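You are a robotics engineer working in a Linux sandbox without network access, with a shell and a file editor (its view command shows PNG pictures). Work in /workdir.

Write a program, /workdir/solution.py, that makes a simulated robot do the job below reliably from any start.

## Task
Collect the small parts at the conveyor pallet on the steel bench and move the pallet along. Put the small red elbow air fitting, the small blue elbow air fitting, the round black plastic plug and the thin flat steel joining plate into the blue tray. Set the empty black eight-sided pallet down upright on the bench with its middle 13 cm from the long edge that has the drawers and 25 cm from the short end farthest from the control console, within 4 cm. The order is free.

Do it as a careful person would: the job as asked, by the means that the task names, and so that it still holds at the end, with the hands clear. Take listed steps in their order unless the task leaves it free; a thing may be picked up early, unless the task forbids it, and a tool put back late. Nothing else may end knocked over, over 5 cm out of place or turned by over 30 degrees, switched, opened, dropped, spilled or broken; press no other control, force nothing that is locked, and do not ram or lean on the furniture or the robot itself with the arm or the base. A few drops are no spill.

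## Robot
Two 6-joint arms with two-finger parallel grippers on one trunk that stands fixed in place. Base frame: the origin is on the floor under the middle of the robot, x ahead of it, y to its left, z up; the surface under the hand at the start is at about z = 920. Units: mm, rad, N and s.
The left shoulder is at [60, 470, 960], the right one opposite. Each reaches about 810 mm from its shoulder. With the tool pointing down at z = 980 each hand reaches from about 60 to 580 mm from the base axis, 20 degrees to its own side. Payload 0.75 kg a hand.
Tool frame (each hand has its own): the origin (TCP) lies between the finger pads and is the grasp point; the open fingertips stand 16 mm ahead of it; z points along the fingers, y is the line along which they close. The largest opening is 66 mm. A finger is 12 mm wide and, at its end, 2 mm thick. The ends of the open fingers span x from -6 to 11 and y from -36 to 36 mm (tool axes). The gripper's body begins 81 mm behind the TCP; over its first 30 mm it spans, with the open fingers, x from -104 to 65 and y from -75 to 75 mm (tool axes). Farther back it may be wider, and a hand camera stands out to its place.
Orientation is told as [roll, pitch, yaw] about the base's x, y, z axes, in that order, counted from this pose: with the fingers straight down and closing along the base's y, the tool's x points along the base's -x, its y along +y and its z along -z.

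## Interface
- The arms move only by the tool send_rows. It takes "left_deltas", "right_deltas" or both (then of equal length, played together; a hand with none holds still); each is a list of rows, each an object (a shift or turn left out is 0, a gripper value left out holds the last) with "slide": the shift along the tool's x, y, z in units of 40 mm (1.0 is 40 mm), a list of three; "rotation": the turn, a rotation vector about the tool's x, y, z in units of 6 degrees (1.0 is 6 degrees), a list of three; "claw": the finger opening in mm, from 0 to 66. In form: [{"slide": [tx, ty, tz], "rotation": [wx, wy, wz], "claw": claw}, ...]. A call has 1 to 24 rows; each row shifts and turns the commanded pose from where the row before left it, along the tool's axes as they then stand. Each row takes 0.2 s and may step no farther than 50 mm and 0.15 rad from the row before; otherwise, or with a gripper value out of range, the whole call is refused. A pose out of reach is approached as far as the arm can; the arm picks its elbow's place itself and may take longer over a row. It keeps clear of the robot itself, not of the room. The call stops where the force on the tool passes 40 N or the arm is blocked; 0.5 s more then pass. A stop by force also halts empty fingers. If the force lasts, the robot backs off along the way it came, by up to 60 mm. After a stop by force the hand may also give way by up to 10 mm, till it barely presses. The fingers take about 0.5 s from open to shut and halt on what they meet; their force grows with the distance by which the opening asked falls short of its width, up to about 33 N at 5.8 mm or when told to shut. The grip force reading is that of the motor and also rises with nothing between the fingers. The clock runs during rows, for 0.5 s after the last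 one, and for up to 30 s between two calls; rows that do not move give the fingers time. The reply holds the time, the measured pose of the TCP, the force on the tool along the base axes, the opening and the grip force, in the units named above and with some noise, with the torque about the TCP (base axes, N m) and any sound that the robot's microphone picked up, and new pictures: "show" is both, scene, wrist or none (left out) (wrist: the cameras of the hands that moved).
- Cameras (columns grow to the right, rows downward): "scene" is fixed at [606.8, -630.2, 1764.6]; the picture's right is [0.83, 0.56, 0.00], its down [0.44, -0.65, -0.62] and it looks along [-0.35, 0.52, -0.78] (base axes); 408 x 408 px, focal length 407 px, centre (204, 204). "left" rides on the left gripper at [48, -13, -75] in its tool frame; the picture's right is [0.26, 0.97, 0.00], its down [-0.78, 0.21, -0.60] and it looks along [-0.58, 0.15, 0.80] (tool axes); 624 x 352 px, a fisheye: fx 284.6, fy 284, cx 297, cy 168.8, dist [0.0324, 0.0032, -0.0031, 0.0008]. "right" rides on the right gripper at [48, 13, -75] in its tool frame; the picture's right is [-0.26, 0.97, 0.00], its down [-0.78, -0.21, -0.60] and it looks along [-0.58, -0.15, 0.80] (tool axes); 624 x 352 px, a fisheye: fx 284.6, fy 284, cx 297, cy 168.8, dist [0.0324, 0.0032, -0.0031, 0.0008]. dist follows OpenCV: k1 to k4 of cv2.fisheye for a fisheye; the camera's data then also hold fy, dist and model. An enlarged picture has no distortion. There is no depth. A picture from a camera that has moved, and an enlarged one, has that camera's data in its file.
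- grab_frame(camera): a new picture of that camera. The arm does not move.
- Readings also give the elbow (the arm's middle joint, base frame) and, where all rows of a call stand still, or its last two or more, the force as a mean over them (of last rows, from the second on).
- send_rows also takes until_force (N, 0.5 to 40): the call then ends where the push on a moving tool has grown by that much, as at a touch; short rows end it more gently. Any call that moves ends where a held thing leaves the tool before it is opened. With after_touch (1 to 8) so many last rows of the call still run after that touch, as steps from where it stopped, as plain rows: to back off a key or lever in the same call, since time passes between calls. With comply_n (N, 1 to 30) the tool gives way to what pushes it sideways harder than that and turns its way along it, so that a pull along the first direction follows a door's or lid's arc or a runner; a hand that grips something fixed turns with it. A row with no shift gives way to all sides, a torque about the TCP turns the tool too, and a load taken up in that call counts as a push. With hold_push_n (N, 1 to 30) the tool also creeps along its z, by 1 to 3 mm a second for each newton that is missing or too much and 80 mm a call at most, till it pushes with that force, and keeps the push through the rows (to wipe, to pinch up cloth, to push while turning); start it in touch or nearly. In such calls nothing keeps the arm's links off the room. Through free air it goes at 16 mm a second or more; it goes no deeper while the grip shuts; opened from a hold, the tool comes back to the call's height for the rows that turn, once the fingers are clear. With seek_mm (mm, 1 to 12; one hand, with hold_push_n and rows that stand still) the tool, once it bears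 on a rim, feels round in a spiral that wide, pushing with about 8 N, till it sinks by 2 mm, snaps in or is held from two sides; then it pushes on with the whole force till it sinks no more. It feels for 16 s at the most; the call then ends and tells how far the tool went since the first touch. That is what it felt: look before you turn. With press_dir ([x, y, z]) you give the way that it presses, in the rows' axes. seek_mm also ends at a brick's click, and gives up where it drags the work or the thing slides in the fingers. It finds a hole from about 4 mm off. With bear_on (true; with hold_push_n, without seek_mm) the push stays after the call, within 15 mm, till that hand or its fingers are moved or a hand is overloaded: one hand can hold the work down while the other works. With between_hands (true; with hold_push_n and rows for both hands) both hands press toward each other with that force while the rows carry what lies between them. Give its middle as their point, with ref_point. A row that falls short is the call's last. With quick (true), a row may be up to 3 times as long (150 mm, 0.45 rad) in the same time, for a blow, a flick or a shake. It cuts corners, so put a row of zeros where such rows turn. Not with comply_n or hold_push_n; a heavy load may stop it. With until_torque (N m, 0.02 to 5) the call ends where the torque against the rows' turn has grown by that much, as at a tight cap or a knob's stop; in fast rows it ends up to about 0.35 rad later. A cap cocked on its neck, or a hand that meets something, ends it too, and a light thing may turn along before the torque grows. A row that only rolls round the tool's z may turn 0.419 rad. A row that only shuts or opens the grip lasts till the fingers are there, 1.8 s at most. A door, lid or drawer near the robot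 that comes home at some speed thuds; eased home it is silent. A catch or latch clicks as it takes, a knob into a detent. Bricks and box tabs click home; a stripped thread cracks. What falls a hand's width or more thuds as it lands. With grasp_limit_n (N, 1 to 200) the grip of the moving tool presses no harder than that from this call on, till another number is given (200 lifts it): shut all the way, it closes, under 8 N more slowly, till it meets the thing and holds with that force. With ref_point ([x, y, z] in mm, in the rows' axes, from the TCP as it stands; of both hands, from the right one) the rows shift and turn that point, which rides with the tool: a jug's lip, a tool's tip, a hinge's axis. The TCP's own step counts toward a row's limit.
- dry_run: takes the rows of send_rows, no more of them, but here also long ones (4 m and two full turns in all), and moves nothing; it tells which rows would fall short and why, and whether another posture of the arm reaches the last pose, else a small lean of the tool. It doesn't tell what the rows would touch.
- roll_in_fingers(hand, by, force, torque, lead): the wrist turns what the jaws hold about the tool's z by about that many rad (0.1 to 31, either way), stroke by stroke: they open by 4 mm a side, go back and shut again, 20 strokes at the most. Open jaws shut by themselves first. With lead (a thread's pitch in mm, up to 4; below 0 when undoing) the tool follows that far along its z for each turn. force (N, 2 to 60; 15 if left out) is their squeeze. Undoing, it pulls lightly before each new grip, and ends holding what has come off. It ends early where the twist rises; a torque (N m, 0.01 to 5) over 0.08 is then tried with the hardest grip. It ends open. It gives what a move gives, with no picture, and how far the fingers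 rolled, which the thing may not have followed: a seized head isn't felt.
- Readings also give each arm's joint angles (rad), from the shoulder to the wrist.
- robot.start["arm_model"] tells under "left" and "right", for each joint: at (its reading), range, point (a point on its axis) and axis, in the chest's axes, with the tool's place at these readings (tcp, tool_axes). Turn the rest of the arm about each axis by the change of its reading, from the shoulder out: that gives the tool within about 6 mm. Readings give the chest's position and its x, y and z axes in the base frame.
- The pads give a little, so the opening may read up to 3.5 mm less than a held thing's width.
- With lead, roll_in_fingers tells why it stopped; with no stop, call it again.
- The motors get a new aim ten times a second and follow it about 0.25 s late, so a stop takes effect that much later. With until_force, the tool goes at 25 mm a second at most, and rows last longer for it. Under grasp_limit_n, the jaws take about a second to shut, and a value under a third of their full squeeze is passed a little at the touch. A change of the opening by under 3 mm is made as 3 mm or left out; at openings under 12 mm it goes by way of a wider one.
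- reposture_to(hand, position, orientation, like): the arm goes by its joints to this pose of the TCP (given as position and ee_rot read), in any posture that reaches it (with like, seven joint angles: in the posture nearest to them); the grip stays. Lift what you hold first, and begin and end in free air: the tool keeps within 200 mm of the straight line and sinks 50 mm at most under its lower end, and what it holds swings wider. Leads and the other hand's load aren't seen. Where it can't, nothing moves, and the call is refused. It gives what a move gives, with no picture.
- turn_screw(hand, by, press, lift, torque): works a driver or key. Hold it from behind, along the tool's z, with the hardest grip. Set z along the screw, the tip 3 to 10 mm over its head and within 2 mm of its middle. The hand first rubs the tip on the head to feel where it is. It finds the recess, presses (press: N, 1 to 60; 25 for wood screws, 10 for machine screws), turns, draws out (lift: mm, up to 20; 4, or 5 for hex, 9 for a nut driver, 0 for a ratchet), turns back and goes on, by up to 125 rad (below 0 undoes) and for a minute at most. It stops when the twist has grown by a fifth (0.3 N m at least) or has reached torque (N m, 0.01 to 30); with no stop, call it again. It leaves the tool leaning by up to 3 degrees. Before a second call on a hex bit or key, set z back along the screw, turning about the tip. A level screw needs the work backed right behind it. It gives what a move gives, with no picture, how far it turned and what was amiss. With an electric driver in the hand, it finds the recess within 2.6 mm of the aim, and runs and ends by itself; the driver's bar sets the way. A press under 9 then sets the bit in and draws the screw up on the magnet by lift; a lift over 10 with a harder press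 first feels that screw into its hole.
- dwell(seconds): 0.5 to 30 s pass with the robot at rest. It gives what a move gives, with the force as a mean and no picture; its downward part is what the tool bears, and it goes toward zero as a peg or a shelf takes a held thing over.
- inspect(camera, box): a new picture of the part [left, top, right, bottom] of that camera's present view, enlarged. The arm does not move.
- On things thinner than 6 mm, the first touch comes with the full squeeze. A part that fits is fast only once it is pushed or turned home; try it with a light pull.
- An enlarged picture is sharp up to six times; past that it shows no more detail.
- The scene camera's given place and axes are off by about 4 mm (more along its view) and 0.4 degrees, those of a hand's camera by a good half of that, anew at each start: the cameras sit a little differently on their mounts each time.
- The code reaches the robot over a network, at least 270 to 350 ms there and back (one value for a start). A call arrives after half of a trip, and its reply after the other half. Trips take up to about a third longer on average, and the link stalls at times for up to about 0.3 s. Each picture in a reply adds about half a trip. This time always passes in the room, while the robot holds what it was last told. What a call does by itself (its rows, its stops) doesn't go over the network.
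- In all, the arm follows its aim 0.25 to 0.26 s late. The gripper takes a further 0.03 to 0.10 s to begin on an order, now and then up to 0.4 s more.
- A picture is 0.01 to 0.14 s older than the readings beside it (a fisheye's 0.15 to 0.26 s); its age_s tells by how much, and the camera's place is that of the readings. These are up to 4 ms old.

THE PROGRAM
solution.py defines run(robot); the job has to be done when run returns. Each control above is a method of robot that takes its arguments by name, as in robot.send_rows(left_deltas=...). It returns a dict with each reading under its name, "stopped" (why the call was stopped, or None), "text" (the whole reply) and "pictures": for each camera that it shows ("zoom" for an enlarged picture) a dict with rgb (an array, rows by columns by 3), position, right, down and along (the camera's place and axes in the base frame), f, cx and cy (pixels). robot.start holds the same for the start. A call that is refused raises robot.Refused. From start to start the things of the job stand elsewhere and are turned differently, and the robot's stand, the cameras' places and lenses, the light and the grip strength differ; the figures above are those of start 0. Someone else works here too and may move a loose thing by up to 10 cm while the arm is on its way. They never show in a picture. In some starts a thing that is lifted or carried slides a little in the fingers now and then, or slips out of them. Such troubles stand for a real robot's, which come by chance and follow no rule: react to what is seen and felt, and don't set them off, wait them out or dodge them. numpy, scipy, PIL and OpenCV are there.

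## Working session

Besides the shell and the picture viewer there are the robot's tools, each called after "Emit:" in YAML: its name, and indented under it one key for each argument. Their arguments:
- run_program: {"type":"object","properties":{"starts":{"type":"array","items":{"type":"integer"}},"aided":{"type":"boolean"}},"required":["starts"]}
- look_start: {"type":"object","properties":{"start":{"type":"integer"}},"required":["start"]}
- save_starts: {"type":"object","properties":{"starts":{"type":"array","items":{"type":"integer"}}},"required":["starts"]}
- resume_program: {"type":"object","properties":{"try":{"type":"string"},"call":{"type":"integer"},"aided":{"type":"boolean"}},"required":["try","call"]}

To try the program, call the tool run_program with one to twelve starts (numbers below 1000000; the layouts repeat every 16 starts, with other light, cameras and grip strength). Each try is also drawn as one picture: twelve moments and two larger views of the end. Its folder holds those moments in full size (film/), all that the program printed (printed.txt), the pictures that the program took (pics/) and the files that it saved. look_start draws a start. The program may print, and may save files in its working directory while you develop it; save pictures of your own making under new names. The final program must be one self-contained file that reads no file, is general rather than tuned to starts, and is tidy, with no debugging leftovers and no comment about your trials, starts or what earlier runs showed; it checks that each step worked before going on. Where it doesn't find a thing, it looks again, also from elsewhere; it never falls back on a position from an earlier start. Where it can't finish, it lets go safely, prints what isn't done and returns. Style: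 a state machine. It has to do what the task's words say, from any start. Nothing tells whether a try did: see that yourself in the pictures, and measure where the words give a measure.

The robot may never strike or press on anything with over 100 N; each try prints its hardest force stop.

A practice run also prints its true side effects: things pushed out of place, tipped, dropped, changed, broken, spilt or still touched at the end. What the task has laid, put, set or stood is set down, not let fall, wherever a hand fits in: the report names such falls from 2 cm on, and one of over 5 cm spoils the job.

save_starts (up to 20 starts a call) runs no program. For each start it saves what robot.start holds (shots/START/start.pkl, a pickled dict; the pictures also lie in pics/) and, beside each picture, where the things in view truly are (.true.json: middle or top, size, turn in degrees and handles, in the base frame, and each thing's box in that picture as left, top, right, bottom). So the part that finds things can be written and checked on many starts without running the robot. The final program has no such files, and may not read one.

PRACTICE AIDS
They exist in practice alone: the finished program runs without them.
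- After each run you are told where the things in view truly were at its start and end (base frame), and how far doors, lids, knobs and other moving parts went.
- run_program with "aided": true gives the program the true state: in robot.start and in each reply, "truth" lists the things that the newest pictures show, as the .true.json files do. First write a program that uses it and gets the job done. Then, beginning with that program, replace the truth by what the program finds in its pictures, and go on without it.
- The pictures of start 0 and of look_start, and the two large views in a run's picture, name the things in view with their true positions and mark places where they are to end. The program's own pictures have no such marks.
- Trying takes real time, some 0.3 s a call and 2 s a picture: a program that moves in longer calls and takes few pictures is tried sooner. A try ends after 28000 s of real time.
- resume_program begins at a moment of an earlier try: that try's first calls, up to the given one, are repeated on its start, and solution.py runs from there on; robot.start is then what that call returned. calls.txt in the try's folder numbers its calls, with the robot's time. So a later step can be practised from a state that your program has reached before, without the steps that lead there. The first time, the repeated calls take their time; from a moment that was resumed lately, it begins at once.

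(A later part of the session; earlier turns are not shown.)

View /workdir/my/all_right.png

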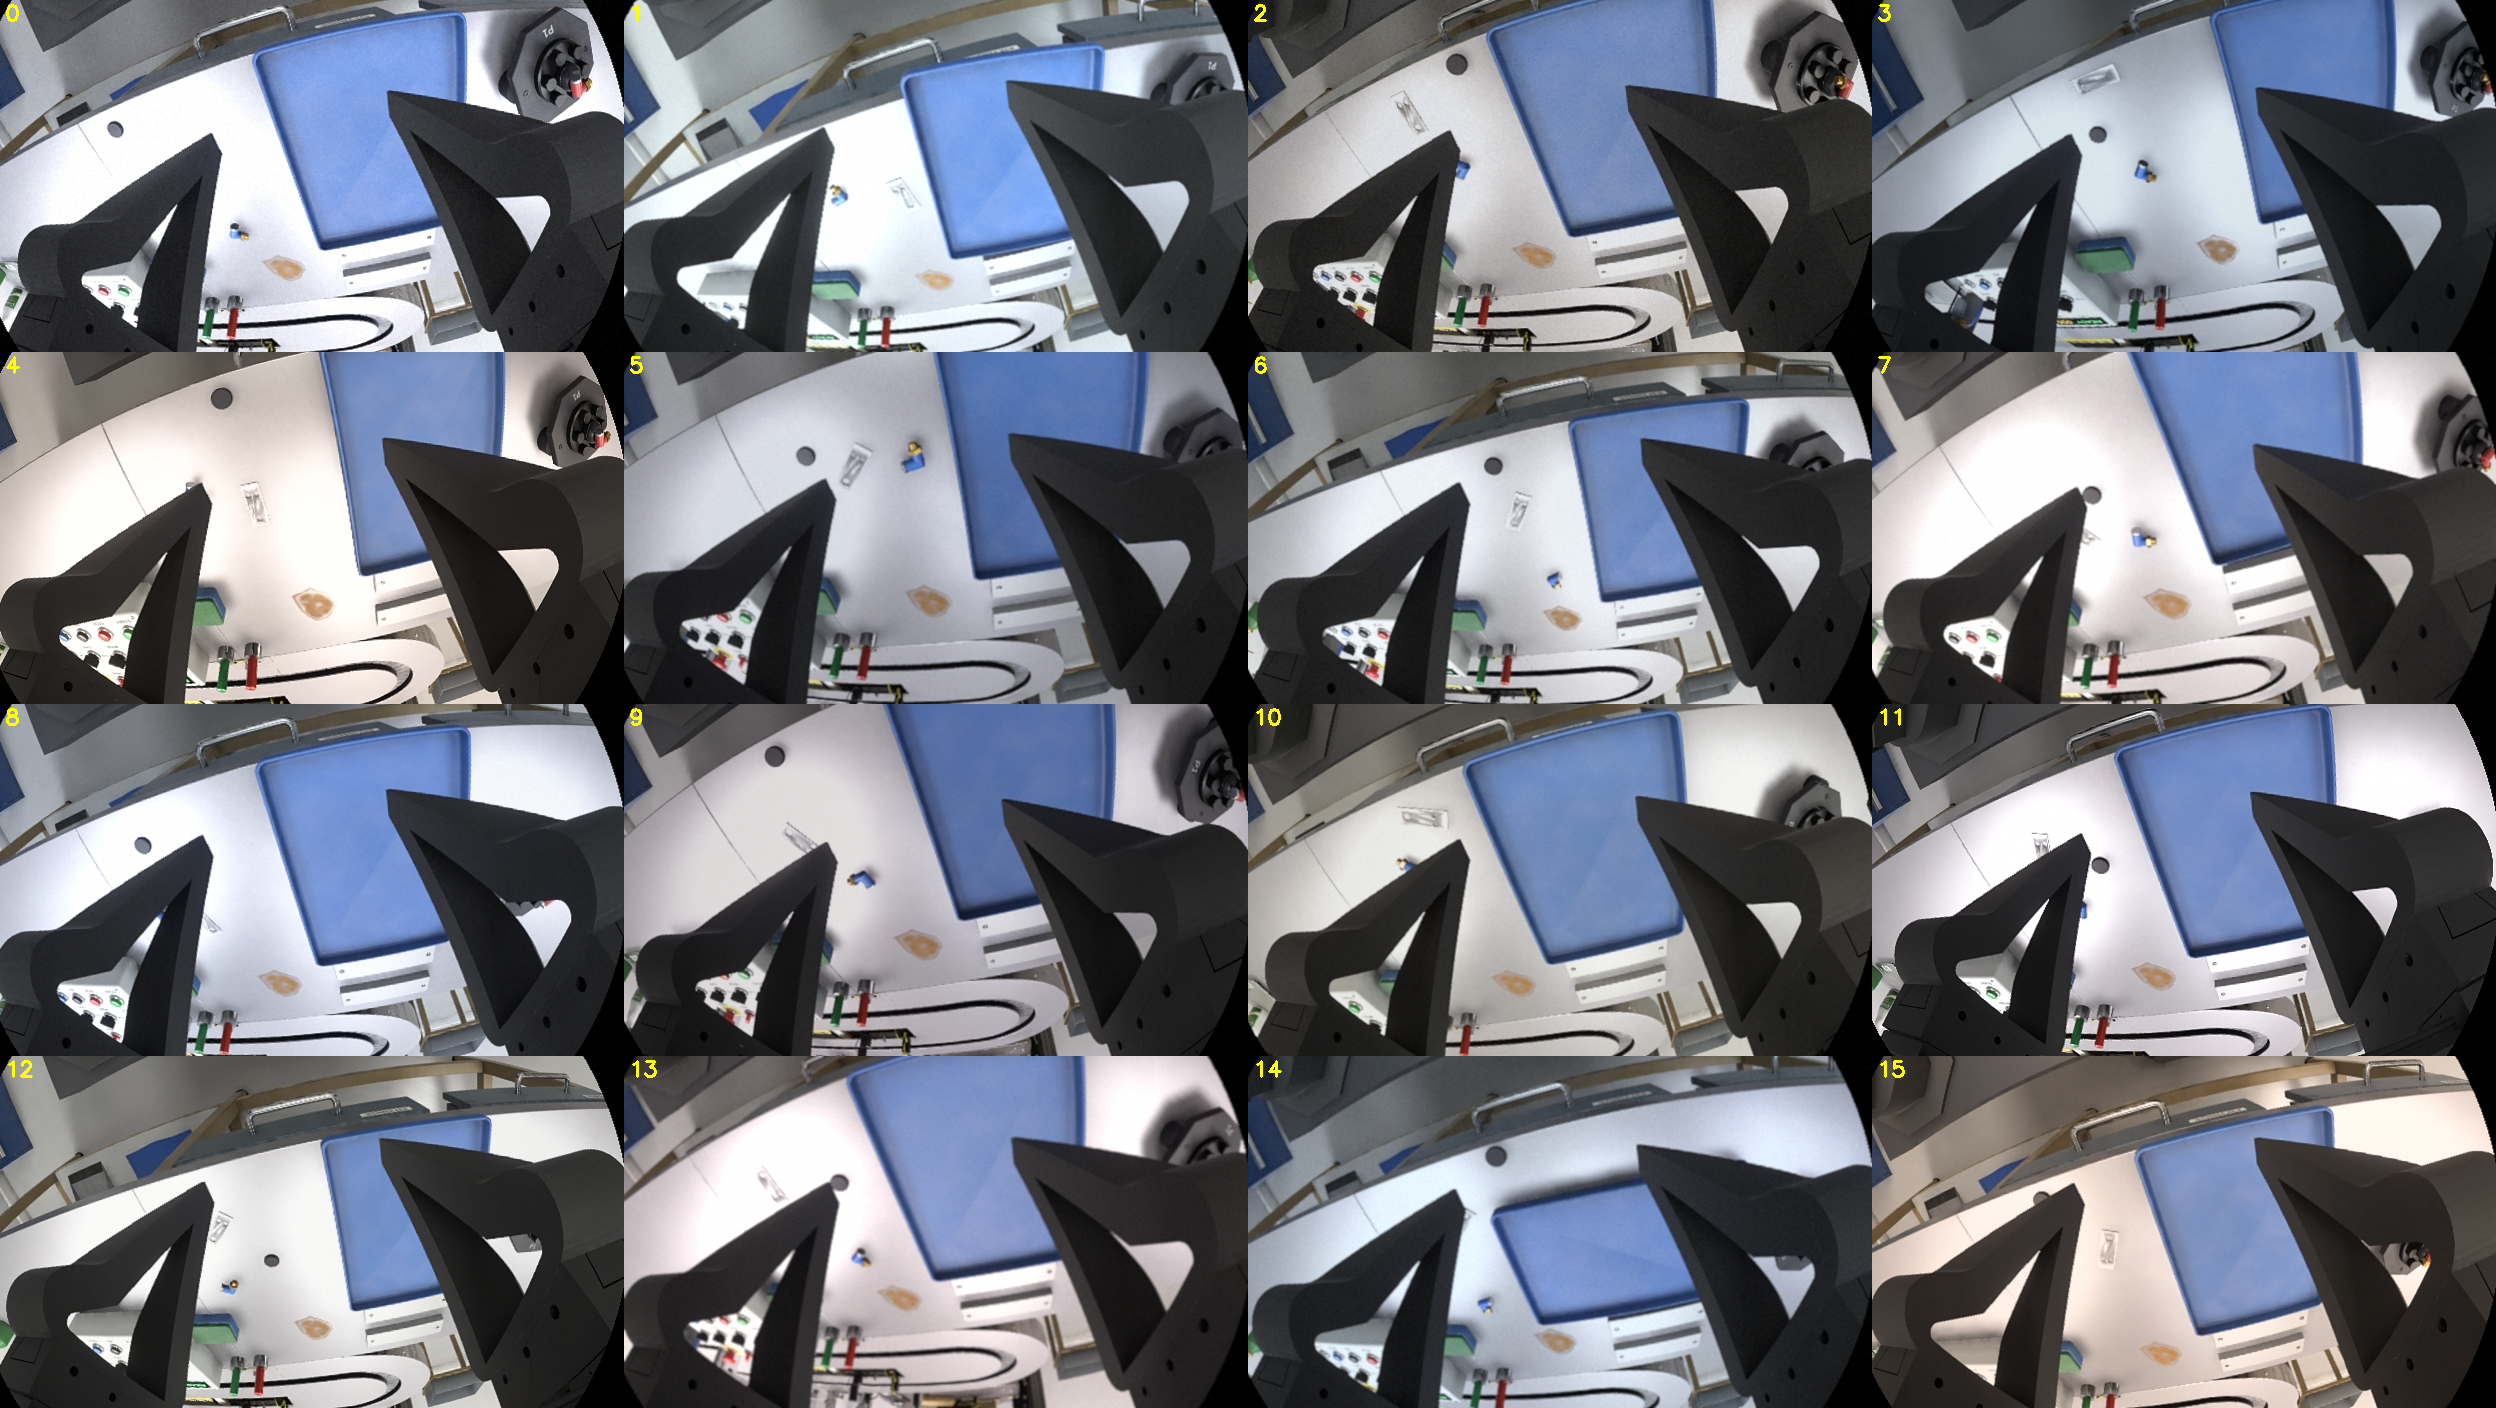

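```bash
cd /workdir; cat > my/geo.py <<'E'
import numpy as np, cv2, json, pickle
def cam_R(p): return np.array([p['right'],p['down'],p['along']],float).T
def project(p,X,R=None,c=None):
    R=cam_R(p) if R is None else R; c=np.array(p['position']) if c is None else c
    q=(np.atleast_2d(X)-c)@R
    if p.get('model')=='fisheye':
        r=np.hypot(q[:,0],q[:,1])+1e-9; th=np.arctan2(r,q[:,2]); k=p['dist']
        d=th*(1+k[0]*th**2+k[1]*th**4+k[2]*th**6+k[3]*th**8)
        return np.c_[p['cx']+p['f']*d*q[:,0]/r,p['cy']+p['fy']*d*q[:,1]/r]
    return np.c_[p['cx']+p['f']*q[:,0]/q[:,2],p['cy']+p['f']*q[:,1]/q[:,2]]
E
python3 -c "
import sys; sys.path.insert(0,'my')
from geo import *
for s in range(16):
    d=pickle.load(open(f'shots/{s}/start.pkl','rb'))
    for cam in ['scene','right']:
        t=json.load(open(f'shots/{s}/pics/000_{cam}.true.json'))
        o=[]
        for x in t['things']:
            if 'box' in x and x['name'][:3] in ('air','pla','joi'):
                b=x['box']; o.append((np.array([b[0]+b[2],b[1]+b[3]])/2-project(d['pictures'][cam],x['centre'])[0]).round(1).tolist())
        print(s,cam,o)
"
```

```text
0 scene [[-0.8, -0.7], [-1.5, -0.9], [-0.2, -1.6], [-0.8, -1.3]]
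0 right [[-2.3, 1.0], [-0.4, -3.6], [-0.3, -0.9]]
1 scene [[-2.1, 3.8], [0.7, 3.0], [-1.0, 2.8], [-1.0, 2.9]]
1 right [[8.0, -1.7], [4.4, -5.8]]
2 scene [[-1.9, 2.6], [-1.2, 2.7], [-2.7, 1.9], [-2.7, 2.3]]
2 right [[19.2, -18.8], [16.5, -10.3], [7.0, -13.5], [9.3, -12.4]]
3 scene [[0.8, 0.1], [-0.5, 0.2], [-0.1, 0.8], [-0.5, 1.2]]
3 right [[20.3, -15.1], [13.6, 2.9], [12.7, 6.1], [9.5, 5.4]]
4 scene [[-0.4, 0.2], [0.4, 2.2], [0.2, 0.7], [0.2, 0.5]]
4 right [[-21.0, 13.2], [-20.3, 7.6], [-14.2, 15.9], [-15.9, 15.2]]
5 scene [[3.6, 1.1], [1.0, 2.3], [1.1, 2.1], [1.4, 1.6]]
5 right [[7.0, -8.9], [3.6, -13.5], [4.9, -11.8]]
6 scene [[2.0, 1.0], [0.9, 1.4], [0.5, 1.6], [0.6, 2.4]]
6 right [[3.2, -3.6], [10.6, -8.4], [8.6, -6.8]]
7 scene [[-3.7, -2.0], [-4.2, -2.0], [-3.9, -2.0], [-4.4, -2.3]]
7 right [[-1.7, -17.6], [1.5, 2.7], [0.5, 7.2], [15.2, 12.9]]
8 scene [[0.1, -0.0], [-4.0, -2.1], [-1.4, -2.2], [-1.4, -1.5]]
8 right [[-2.4, 16.8], [-3.2, 2.8], [3.9, 8.9]]
9 scene [[-1.4, -2.1], [-1.3, -1.7], [-0.9, -1.7], [-1.2, -1.6]]
9 right [[2.2, -13.1], [2.2, -7.2], [-3.8, -0.2], [-3.1, -8.2]]
10 scene [[2.6, 0.3], [3.3, 0.0], [3.6, 0.1], [2.9, 0.0]]
10 right [[-4.6, 10.9], [-5.5, 15.7]]
11 scene [[-0.8, -1.8], [0.1, -0.9], [0.3, -1.0], [0.4, -1.4]]
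11 right [[18.4, 3.9], [11.9, 0.7], [10.3, -7.6]]
12 scene [[3.2, -0.1], [2.8, 0.9], [2.7, 1.0], [2.5, 1.2]]
12 right [[-9.5, 0.7], [-9.4, 0.2], [-6.6, -1.8]]
13 scene [[3.7, 0.1], [1.2, 0.2], [3.1, 1.4], [3.3, 0.9]]
13 right [[1.7, -26.3], [-0.7, -24.0], [0.3, -22.7]]
14 scene [[1.4, -1.1], [0.4, -2.2], [0.3, -1.4], [-0.2, -1.2]]
14 right [[13.2, 5.1], [17.2, 2.3], [25.6, 0.0]]
15 scene [[-0.7, -3.6], [1.8, -3.7], [0.8, -3.5], [0.7, -3.6]]
15 right [[-16.2, 4.6], [-8.7, 19.2], [-6.9, 20.4]]
```

```bash
cd /workdir; cat > solution.py <<'E'
import numpy as np, cv2, pickle
from scipy.spatial.transform import Rotation as Rot
R0=np.diag([-1.,1,-1])
def project(p,X):
    R=np.array([p['right'],p['down'],p['along']],float).T
    q=(np.atleast_2d(X)-p['position'])@R
    return np.c_[p['cx']+p['f']*q[:,0]/q[:,2],p['cy']+p['f']*q[:,1]/q[:,2]]
def pose(r,h): return np.array(r[h+'_position']),Rot.from_euler('xyz',r[h+'_ee_rot']).as_matrix()@R0
def rows(p0,Ra,p1,Rb,step=30,claw=None):
    rv=Rot.from_matrix(Ra.T@Rb).as_rotvec()
    n=int(max(1,np.ceil(np.linalg.norm(p1-p0)/step),np.ceil(np.linalg.norm(rv)/0.12)))
    out=[];R=Ra
    for i in range(n):
        d={'slide':(R.T@(p1-p0)/n/40).tolist(),'rotation':(np.degrees(rv/n)/6).tolist()}
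        if claw is not None: d['claw']=claw
        out.append(d); R=R@Rot.from_rotvec(rv/n).as_matrix()
    return out
def run(robot):
    st=robot.start; log=[st]
    print(dir(robot))
    T=st['truth']; print(T)
    th=T['things'] if isinstance(T,dict) else T
    sc=st['pictures']['scene']
    for x in th:
        if x['name'][:3] in ('air','pla','joi','con'):
            u=project(sc,x['centre'])[0]; w=34 if x['name'][:3]!='con' else 45
            r=robot.inspect(camera='scene',box=[int(max(0,u[0]-w)),int(max(0,u[1]-w)),int(min(408,u[0]+w)),int(min(408,u[1]+w))]); log.append(r)
            print(r['text']); print({k:(v if k!='rgb' else v.shape) for k,v in r['pictures']['zoom'].items()})
    r=robot.inspect(camera='scene',box=[0,0,408,408]); log.append(r); print({k:(v if k!='rgb' else v.shape) for k,v in r['pictures']['zoom'].items()})
    r=robot.inspect(camera='right',box=[150,20,450,320]); log.append(r); print({k:(v if k!='rgb' else v.shape) for k,v in r['pictures']['zoom'].items()})
    r=robot.inspect(camera='right',box=[0,0,624,352]); log.append(r); print({k:(v if k!='rgb' else v.shape) for k,v in r['pictures']['zoom'].items()})
    cmd={h:pose(st,h) for h in ('left','right')}
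    def go(h,p,rpy=(0,0,0),show='wrist',claw=None):
        p=np.array(p,float);R=Rot.from_euler('xyz',rpy).as_matrix()@R0
        rs=rows(*cmd[h],p,R,claw=claw)
        for i in range(0,len(rs),24):
            r=robot.send_rows(**{h+'_deltas':rs[i:i+24]},show='none')
        cmd[h]=(p,R)
        print(h,p,rpy,'->',r[h+'_position'],r[h+'_ee_rot'],r[h+'_ft_force'],r['stopped'],r['t'])
        r=robot.dwell(seconds=0.5); print('     ',r[h+'_position'],r[h+'_ee_rot'],r[h+'_ft_force'],r['t'])
        if show:
            g=robot.grab_frame(camera=h); log.append(r); log.append(g)
        return r
    for x in th:
        if x['name'][:3] in ('air','pla','joi') and x['centre'][2]<950:
            c=np.array(x['centre'])
            go('right',[c[0],c[1],1060]); go('right',[c[0],c[1],985]); go('right',[c[0],c[1],1060],show=None)
    c=[x for x in th if x['name'][:3]=='con'][0]['centre']
    go('left',[c[0],c[1],1150]); go('left',[c[0],c[1],1050]); r=go('left',[c[0],c[1],1050],claw=0);print(r['text'])
    go('left',[c[0]-40,c[1]+100,1080],(0,0,-0.8),claw=66)
    pickle.dump(log,open('log.pkl','wb'))
E
```

```text
(no output)
```

Emit:
run_program:
  starts: [0]
  aided: true

```text
start 0: the program ran to its end; ended at 55 s after 44 calls; force stops 1, the hardest at 40 N; side effects: none; picture: runs/003_start0/film.png
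truly, at the start (base frame, mm): air fitting middle [370.0, 102.0, 991.0], turned -154.0 degrees; hub tray middle [455.0, -140.0, 931.0], turned -180.0 degrees; air fitting middle [552.0, -365.0, 927.0], turned 151.0 degrees; plastic plug middle [330.0, -458.0, 923.0], turned -82.0 degrees; joining plate middle [449.0, -415.0, 921.0], turned -120.0 degrees; conveyor pallet middle [370.0, 99.0, 952.0], turned -154.0 degrees; bench front strip top [425.0, -500.0, 920.0], turned -180.0 degrees; fittings drawer middle [448.0, -280.0, 783.0], slid to 0.0 (shut 0.0, open 320.0)
truly, at the end (base frame, mm): air fitting middle [370.0, 102.0, 991.0], turned -154.0 degrees; hub tray middle [455.0, -140.0, 931.0], turned -180.0 degrees; air fitting middle [552.0, -365.0, 927.0], turned 151.0 degrees; plastic plug middle [330.0, -458.0, 923.0], turned -82.0 degrees; joining plate middle [449.0, -415.0, 921.0], turned -120.0 degrees; conveyor pallet middle [370.0, 99.0, 952.0], turned -154.0 degrees; bench front strip top [425.0, -500.0, 920.0], turned -180.0 degrees; sponge middle [620.0, -525.0, 936.0]; start button middle [596.0, -622.0, 1001.0], slid to -0.0 (shut 0.0, open 4.0); fittings drawer middle [448.0, -280.0, 783.0], slid to 0.0 (shut 0.0, open 320.0); tools drawer middle [448.0, 200.0, 783.0], slid to 0.0 (shut 0.0, open 320.0); speed switch middle [667.0, -630.0, 1005.0], turned to 0.0 degrees (shut 0.0, open 90.0); stop button middle [596.0, -683.0, 1001.0], slid to -0.0 (shut 0.0, open 4.0); red plug gauge middle [780.0, -475.0, 968.0], turned -180.0 degrees; green plug gauge middle [780.0, -535.0, 968.0], turned -180.0 degrees; mode switch middle [667.0, -706.0, 1005.0], turned to 0.0 degrees (shut 0.0, open 90.0)
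truly, parts that move: fittings drawer slides from 0 (shut) to 320 (open) mm: 0 at the start, 0 to 0 on the way, 0 at the end; start button slides from 0 (shut) to 4 (open) mm: -0 at the start, -0 to -0 on the way, -0 at the end; speed switch turns from 0 (shut) to 90 (open) degrees: 0 at the start, 0 to 0 on the way, 0 at the end; stop button slides from 0 (shut) to 4 (open) mm: -0 at the start, -0 to -0 on the way, -0 at the end; mode switch turns from 0 (shut) to 90 (open) degrees: 0 at the start, 0 to 0 on the way, 0 at the end; jog button slides from 0 (shut) to 4 (open) mm: -0 at the start, -0 to -0 on the way, -0 at the end; gate switch turns from 0 (shut) to 90 (open) degrees: 0 at the start, 0 to 0 on the way, 0 at the end; tools drawer slides from 0 (shut) to 320 (open) mm: 0 at the start, 0 to 0 on the way, 0 at the end
3, 0.7, 5.6] 23.5
right [ 330. -458. 1060.] (0, 0, 0) -> [331.3, -458.5, 1051.1] [0.012, 0.025, -0.002] [3.1, 0.5, -7.4] None 25.5
      [331.4, -458.7, 1052.3] [0.012, 0.023, -0.002] [2.7, 0.6, -7.6] 26.9
right [ 449. -415. 1060.] (0, 0, 0) -> [446.4, -416.2, 1058.8] [0.012, -0.002, 0.0] [-13.6, -2.3, -7.0] None 28.8
      [448.3, -415.7, 1058.9] [0.012, -0.002, 0.0] [-13.3, -2.7, -8.2] 30.3
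right [ 449. -415.  985.] (0, 0, 0) -> [448.9, -414.5, 989.8] [0.014, -0.007, -0.002] [1.3, -0.4, 6.3] None 32.5
      [448.8, -414.4, 988.8] [0.014, -0.005, 0.0] [0.6, -1.4, 6.4] 33.9
right [ 449. -415. 1060.] (0, 0, 0) -> [449.9, -414.2, 1050.1] [0.011, 0.021, 0.002] [-2.8, 0.2, -6.9] None 36.0
      [450.1, -414.1, 1051.7] [0.011, 0.021, 0.002] [-3.1, 0.1, -7.4] 37.4
left [ 370.   99. 1150.] (0, 0, 0) -> [377.0, 110.1, 1135.8] [-0.03, -0.037, -0.004] [15.8, -18.6, 9.2] stopped in row 13 (left hand): the force on the tool passed its limit at 40 N (the readings are from after the stop); the commanded pose is now the measured one 41.0
      [376.7, 110.6, 1142.0] [-0.045, -0.051, -0.004] [-6.8, 7.3, -15.8] 42.4
left [ 370.   99. 1050.] (0, 0, 0) -> [379.8, 108.6, 1042.4] [-0.035, -0.04, -0.003] [16.3, -20.0, 7.5] None 44.7
      [378.9, 109.6, 1040.5] [-0.032, -0.038, -0.004] [13.6, -16.1, 4.9] 46.1
left [ 370.   99. 1050.] (0, 0, 0) -> [378.8, 110.1, 1040.3] [-0.03, -0.039, -0.004] [16.6, -18.7, 8.3] None 48.1
      [378.6, 110.1, 1040.3] [-0.03, -0.039, -0.004] [15.4, -16.8, 7.1] 49.6
t: 49.6
left_position: [378.6, 110.1, 1040.3]
left_ee_rot: [-0.03, -0.039, -0.004]
left_ft_force: [15.4, -16.8, 7.1]
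left_mean force: [15.15, -17.42, 7.02]
left_ft_torque: [0.17, 0.28, -0.03]
left_grip_width: 0.0
left_grasp_force: 25.4
left_joint angles: [0.85, 0.403, 0.0, 1.079, -0.009, 1.613, 0.845]
left_elbow: [174.2, 341.0, 1213.1]
right_position: [450.5, -414.4, 1052.8]
right_ee_rot: [0.01, 0.018, 0.002]
right_ft_force: [0.8, 0.4, 0.5]
right_mean force: [0.25, -0.24, -0.01]
right_ft_torque: [0.01, 0.04, 0.01]
right_grip_width: 66.0
right_grasp_force: 0.0
right_joint angles: [0.136, 0.129, 0.0, 1.433, 0.012, 1.597, 0.133]
right_elbow: [157.0, -457.0, 1250.0]
chest position: [0.1, 0.1, 960.0]
chest axes: [[1.0, 0.0, 0.0], [0.0, 1.0, 0.0], [0.0, 0.0, 1.0]]
stops so far: 1, the hardest at 40 N
left [ 330.  199. 1080.] (0, 0, -0.8) -> [336.5, 210.1, 1070.9] [0.004, -0.059, -0.799] [11.8, -12.2, 7.2] None 52.6
      [337.2, 210.6, 1070.7] [0.003, -0.059, -0.801] [10.0, -11.0, 5.3] 54.0
```

```bash
cd /workdir; ls runs/003_start0 runs/003_start0/pics; cut -c1-700 runs/003_start0/printed.txt | head -60; cat runs/003_start0/calls.txt | head -20 | cut -c1-200
```

```text
runs/003_start0:
calls.txt
film
film.png
log.pkl
pics
printed.txt
solution.py

runs/003_start0/pics:
000_left.json
000_left.png
000_right.json
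000_right.png
000_scene.json
000_scene.png
001_zoom.json
001_zoom.png
002_zoom.json
002_zoom.png
003_zoom.json
003_zoom.png
004_zoom.json
004_zoom.png
005_zoom.json
005_zoom.png
006_zoom.json
006_zoom.png
007_zoom.json
007_zoom.png
008_zoom.json
008_zoom.png
012_right.json
012_right.png
015_right.json
015_right.png
022_right.json
022_right.png
025_right.json
025_right.png
032_right.json
032_right.png
035_right.json
035_right.png
042_left.json
042_left.png
046_left.json
046_left.png
049_left.json
049_left.png
053_left.json
053_left.png
['Refused', '__class__', '__delattr__', '__dict__', '__dir__', '__doc__', '__eq__', '__firstlineno__', '__format__', '__ge__', '__getattr__', '__getattribute__', '__getstate__', '__gt__', '__hash__', '__init__', '__init_subclass__', '__le__', '__lt__', '__module__', '__ne__', '__new__', '__reduce__', '__reduce_ex__', '__repr__', '__setattr__', '__sizeof__', '__static_attributes__', '__str__', '__subclasshook__', '__weakref__', '_answer', '_n', 'start']
[{'name': 'air fitting', 'centre': [370.0, 102.0, 991.0], 'size': [27.0, 31.0, 15.0], 'yaw': -154.0, 'tilt': 0, 'foot_top_z': [984.0, 999.0]}, {'name': 'hub tray', 'centre': [455.0, -140.0, 931.0], 'size': [320.0, 220.0, 22.0], 'yaw': -180.0, 'tilt': 0, 'foot_top_z': [920.0, 942.0]}, {'name': 'air fitting', 'centre': [552.0, -365.0, 927.0], 'size': [27.0, 31.0, 15.0], 'yaw': 151.0, 'tilt': 0, 'foot_top_z': [920.0, 935.0]}, {'name': 'plastic plug', 'centre': [330.0, -458.0, 923.0], 'size': [24.0, 24.0, 6.0], 'yaw': -82.0, 'tilt': 0, 'foot_top_z': [920.0, 926.0]}, {'name': 'joining plate', 'centre': [449.0, -415.0, 921.0], 'size': [23.0, 62.0, 3.0], 'yaw': -120.0, 'tilt': 0, 'foot_top_z': [920
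6.00 times; it has an f, cx and cy of its own
{'position': array([ 606.8, -630.2, 1764.6]), 'right': array([0.8312, 0.556 , 0.    ]), 'down': array([ 0.4359, -0.6517, -0.6207]), 'along': array([-0.3451,  0.5159, -0.7841]), 'f': 2442.3, 'cx': -276.0, 'cy': 438.0, 'age_s': 0.044, 'rgb': (408, 408, 3)}
6.00 times; it has an f, cx and cy of its own
{'position': array([ 606.8, -630.2, 1764.6]), 'right': array([0.8312, 0.556 , 0.    ]), 'down': array([ 0.4359, -0.6517, -0.6207]), 'along': array([-0.3451,  0.5159, -0.7841]), 'f': 2442.3, 'cx': -102.0, 'cy': -762.0, 'age_s': 0.098, 'rgb': (408, 408, 3)}
6.00 times; it has an f, cx and cy of its own
{'position': array([ 606.8, -630.2, 1764.6]), 'right': array([0.8312, 0.556 , 0.    ]), 'down': array([ 0.4359, -0.6517, -0.6207]), 'along': array([-0.3451,  0.5159, -0.7841]), 'f': 2442.3, 'cx': 594.0, 'cy': -630.0, 'age_s': 0.106, 'rgb': (408, 408, 3)}
6.00 times; it has an f, cx and cy of its own
{'position': array([ 606.8, -630.2, 1764.6]), 'right': array([0.8312, 0.556 , 0.    ]), 'down': array([ 0.4359, -0.6517, -0.6207]), 'along': array([-0.3451,  0.5159, -0.7841]), 'f': 2442.3, 'cx': 240.0, 'cy': -720.0, 'age_s': 0.081, 'rgb': (408, 408, 3)}
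4.53 times; it has an f, cx and cy of its own
{'position': array([ 606.8, -630.2, 1764.6]), 'right': array([0.8312, 0.556 , 0.    ]), 'down': array([ 0.4359, -0.6517, -0.6207]), 'along': array([-0.3451,  0.5159, -0.7841]), 'f': 1845.3, 'cx': -145.1, 'cy': 330.9, 'age_s': 0.088, 'rgb': (408, 408, 3)}
{'position': array([ 606.8, -630.2, 1764.6]), 'right': array([0.8312, 0.556 , 0.    ]), 'down': array([ 0.4359, -0.6517, -0.6207]), 'along': array([-0.3451,  0.5159, -0.7841]), 'f': 407.0, 'cx': 204.0, 'cy': 204.0, 'age_s': 0.089, 'rgb': (408, 408, 3)}
{'position': array([ 244.4, -189.3, 1212. ]), 'right': array([ 0.2541,  0.9672, -0.004 ]), 'down': array([ 0.7796, -0.2023,  0.5927]), 'along': array([ 0.5724, -0.1537, -0.8054]), 'f': 487.5, 'cx': 304.2, 'cy': 308.9, 'age_s': 0.188, 'rgb': (624, 624, 3)}
{'position': array([ 244.4, -189.3, 1212. ]), 'right': array([ 0.2541,  0.9672, -0.0039]), 'down': array([ 0.7796, -0.2024,  0.5927]), 'along': array([ 0.5725, -0.1536, -0.8054]), 'f': 145.5, 'cx': 311.8, 'cy': 311.8, 'age_s': 0.196, 'rgb': (624, 624, 3)}
right [ 552. -365. 1060.] (0, 0, 0) -> [552.1, -364.9, 1061.6] [0.011, 0.003, -0.005] [-26.0, -5.5, -12.8] None 7.7
      [552.6, -364.9, 1061.9] [0.011, 0.003, -0.005] [-24.6, -5.1, -11.5] 9.1
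right [ 552. -365.  985.] (0, 0, 0) -> [553.0, -364.8, 968.7] [0.002, 0.044, -0.007] [26.6, 5.2, 2.3] None 11.1
      [552.9, -364.9, 968.2] [0.004, 0.042, -0.007] [25.8, 6.0, 3.7] 12.5
right [ 552. -365. 1060.] (0, 0, 0) -> [551.1, -365.4, 1059.4] [0.01, 0.003, -0.003] [-24.1, -4.3, -10.5] None 14.6
      [551.3, -365.4, 1060.7] [0.01, 0.001, -0.003] [-24.2, -4.5, -10.2] 15.9
right [ 330. -458. 1060.] (0, 0, 0) -> [333.8, -456.7, 1055.0] [0.012, 0.014, -0.002] [11.9, 1.5, 4.1] None 18.7
      [332.6, -457.1, 1054.7] [0.012, 0.015, -0.004] [13.8, 1.4, 4.2] 20.1
right [ 330. -458.  985.] (0, 0, 0) -> [330.6, -457.4, 990.2] [0.012, -0.009, -0.002] [0.4, 0.1, 6.3] None 22.1
      [329.9, -457.3, 988.4] [0.012, -0.007, -0.002] [1.3, 0.7, 5.6] 23.5
right [ 330. -458. 1060.] (0, 0, 0) -> [331.3, -458.5, 1051.1] [0.012, 0.025, -0.002] [3.1, 0.5, -7.4] None 25.5
      [331.4, -458.7, 1052.3] [0.012, 0.023, -0.002] [2.7, 0.6, -7.6] 26.9
right [ 449. -415. 1060.] (0, 0, 0) -> [446.4, -416.2, 1058.8] [0.012, -0.002, 0.0] [-13.6, -2.3, -7.0] None 28.8
      [448.3, -415.7, 1058.9] [0.012, -0.002, 0.0] [-13.3, -2.7, -8.2] 30.3
right [ 449. -415.  985.] (0, 0, 0) -> [448.9, -414.5, 989.8] [0.014, -0.007, -0.002] [1.3, -0.4, 6.3] None 32.5
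      [448.8, -414.4, 988.8] [0.014, -0.005, 0.0] [0.6, -1.4, 6.4] 33.9
right [ 449. -415. 1060.] (0, 0, 0) -> [449.9, -414.2, 1050.1] [0.011, 0.021, 0.002] [-2.8, 0.2, -6.9] None 36.0
      [450.1, -414.1, 1051.7] [0.011, 0.021, 0.002] [-3.1, 0.1, -7.4] 37.4
left [ 370.   99. 1150.] (0, 0, 0) -> [377.0, 110.1, 1135.8] [-0.03, -0.037, -0.004] [15.8, -18.6, 9.2] stopped in row 13 (left hand): the force on the tool passed its limit at 40 N (the readings are from after the stop); the commanded pose is now the measured one 41.0
      [376.7, 110.6, 1142.0] [-0.045, -0.051, -0.004] [-6.8, 7.3, -15.8] 42.4
left [ 370.   99. 1050.] (0, 0, 0) -> [379.8, 108.6, 1042.4] [-0.035, -0.04, -0.003] [16.3, -20.0, 7.5] None 44.7
      [378.9, 109.6, 1040.5] [-0.032, -0.038, -0.004] [13.6, -16.1, 4.9] 46.1
left [ 370.   99. 1050.] (0, 0, 0) -> [378.8, 110.1, 1040.3] [-0.03, -0.039, -0.004] [16.6, -18.7, 8.3] None 48.1
      [378.6, 110.1, 1040.3] [-0.03, -0.039, -0.004] [15.4, -16.8, 7.1] 49.6
t: 49.6
left_position: [378.6, 110.1, 1040.3]
left_ee_rot: [-0.03, -0.039, -0.004]
left_ft_force: [15.4, -16.8, 7.1]
left_mean force: [15.15, -17.42, 7.02]
left_ft_torque: [0.17, 0.28, -0.03]
left_grip_width: 0.0
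left_grasp_force: 25.4
left_joint angles: [0.85, 0.403, 0.0, 1.079, -0.009, 1.613, 0.845]
left_elbow: [174.2, 341.0, 1213.1]
right_position: [450.5, -414.4, 1052.8]
right_ee_rot: [0.01, 0.018, 0.002]
right_ft_force: [0.8, 0.4, 0.5]
right_mean force: [0.25, -0.24, -0.01]
right_ft_torque: [0.01, 0.04, 0.01]
right_grip_width: 66.0
right_grasp_force: 0.0
right_joint angles: [0.136, 0.129, 0.0, 1.433, 0.012, 1.597, 0.133]
right_elbow: [157.0, -457.0, 1250.0]
chest position: [0.1, 0.1, 960.0]
chest axes: [[1.0, 0.0, 0.0], [0.0, 1.0, 0.0], [0.0, 0.0, 1.0]]
1 0.3 s inspect
2 0.8 s inspect
3 1.3 s inspect
4 2.0 s inspect
5 2.5 s inspect
6 3.1 s inspect
7 3.7 s inspect
8 4.3 s inspect
9 7.7 s send_rows
10 9.1 s dwell
11 9.5 s grab_frame
12 11.1 s send_rows
13 12.5 s dwell
14 12.9 s grab_frame
15 14.6 s send_rows
16 15.9 s dwell
17 18.7 s send_rows
18 20.1 s dwell
19 20.4 s grab_frame
20 22.1 s send_rows
```

View /workdir/runs/003_start0/film.png

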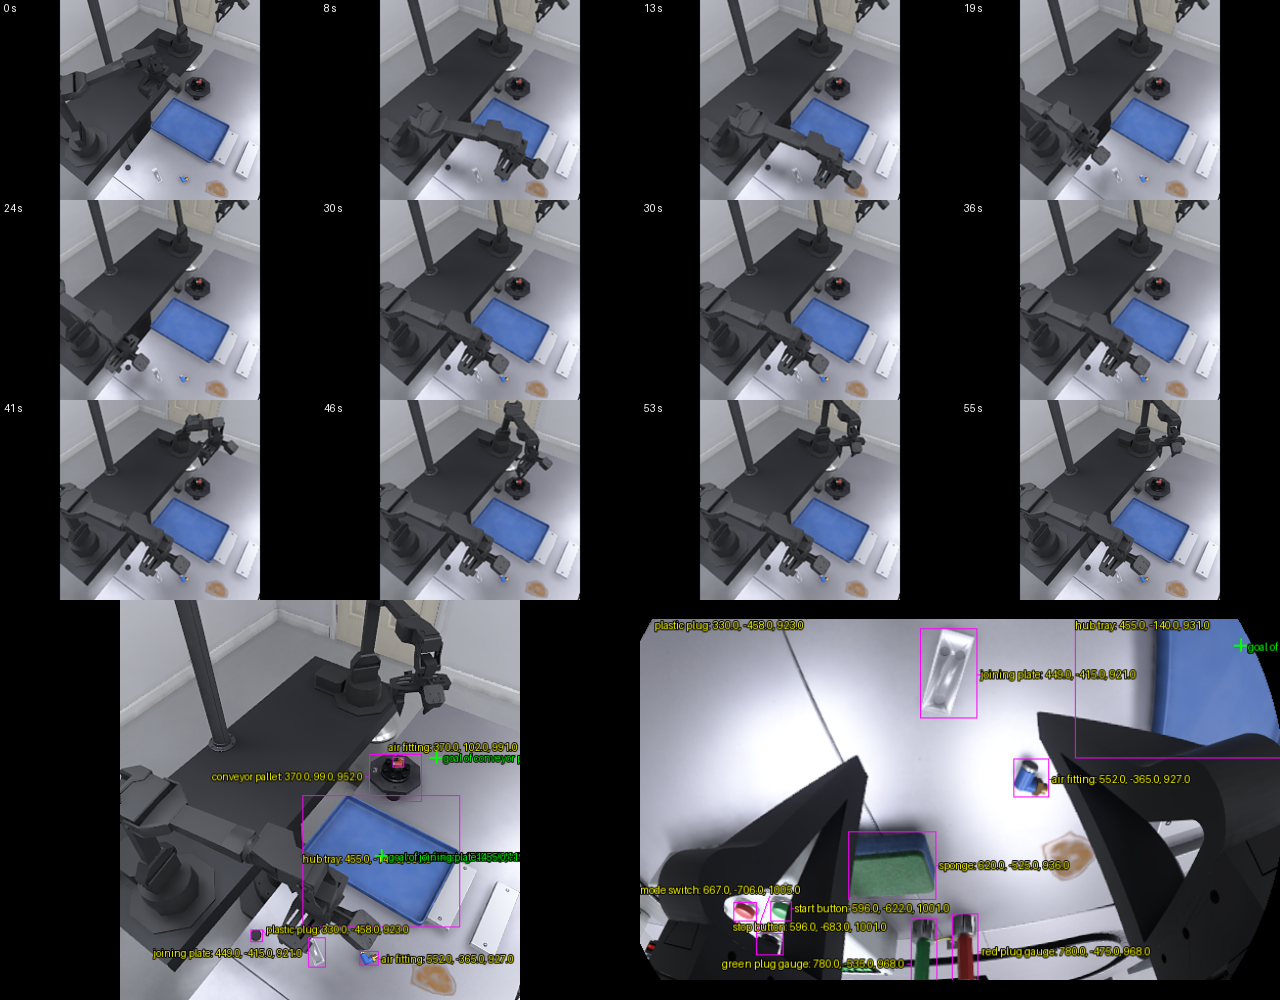

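```bash
cd /workdir; python3 -c "
import cv2,numpy as np
P='runs/003_start0/pics/'
a=[cv2.imread(P+f'00{i}_zoom.png') for i in (1,2,3,4,5)]
a.append(cv2.resize(cv2.imread(P+'007_zoom.png'),(408,408)))
cv2.imwrite('my/a.png',np.vstack([np.hstack(a[:3]),np.hstack(a[3:])]))
n=['012_right','015_right','022_right','025_right','032_right','035_right','042_left','046_left','049_left','053_left']
b=[cv2.imread(P+x+'.png') for x in n]
cv2.imwrite('my/b.png',np.vstack([np.hstack(b[i:i+2]) for i in range(0,10,2)]))
"
```

```text
(no output)
```

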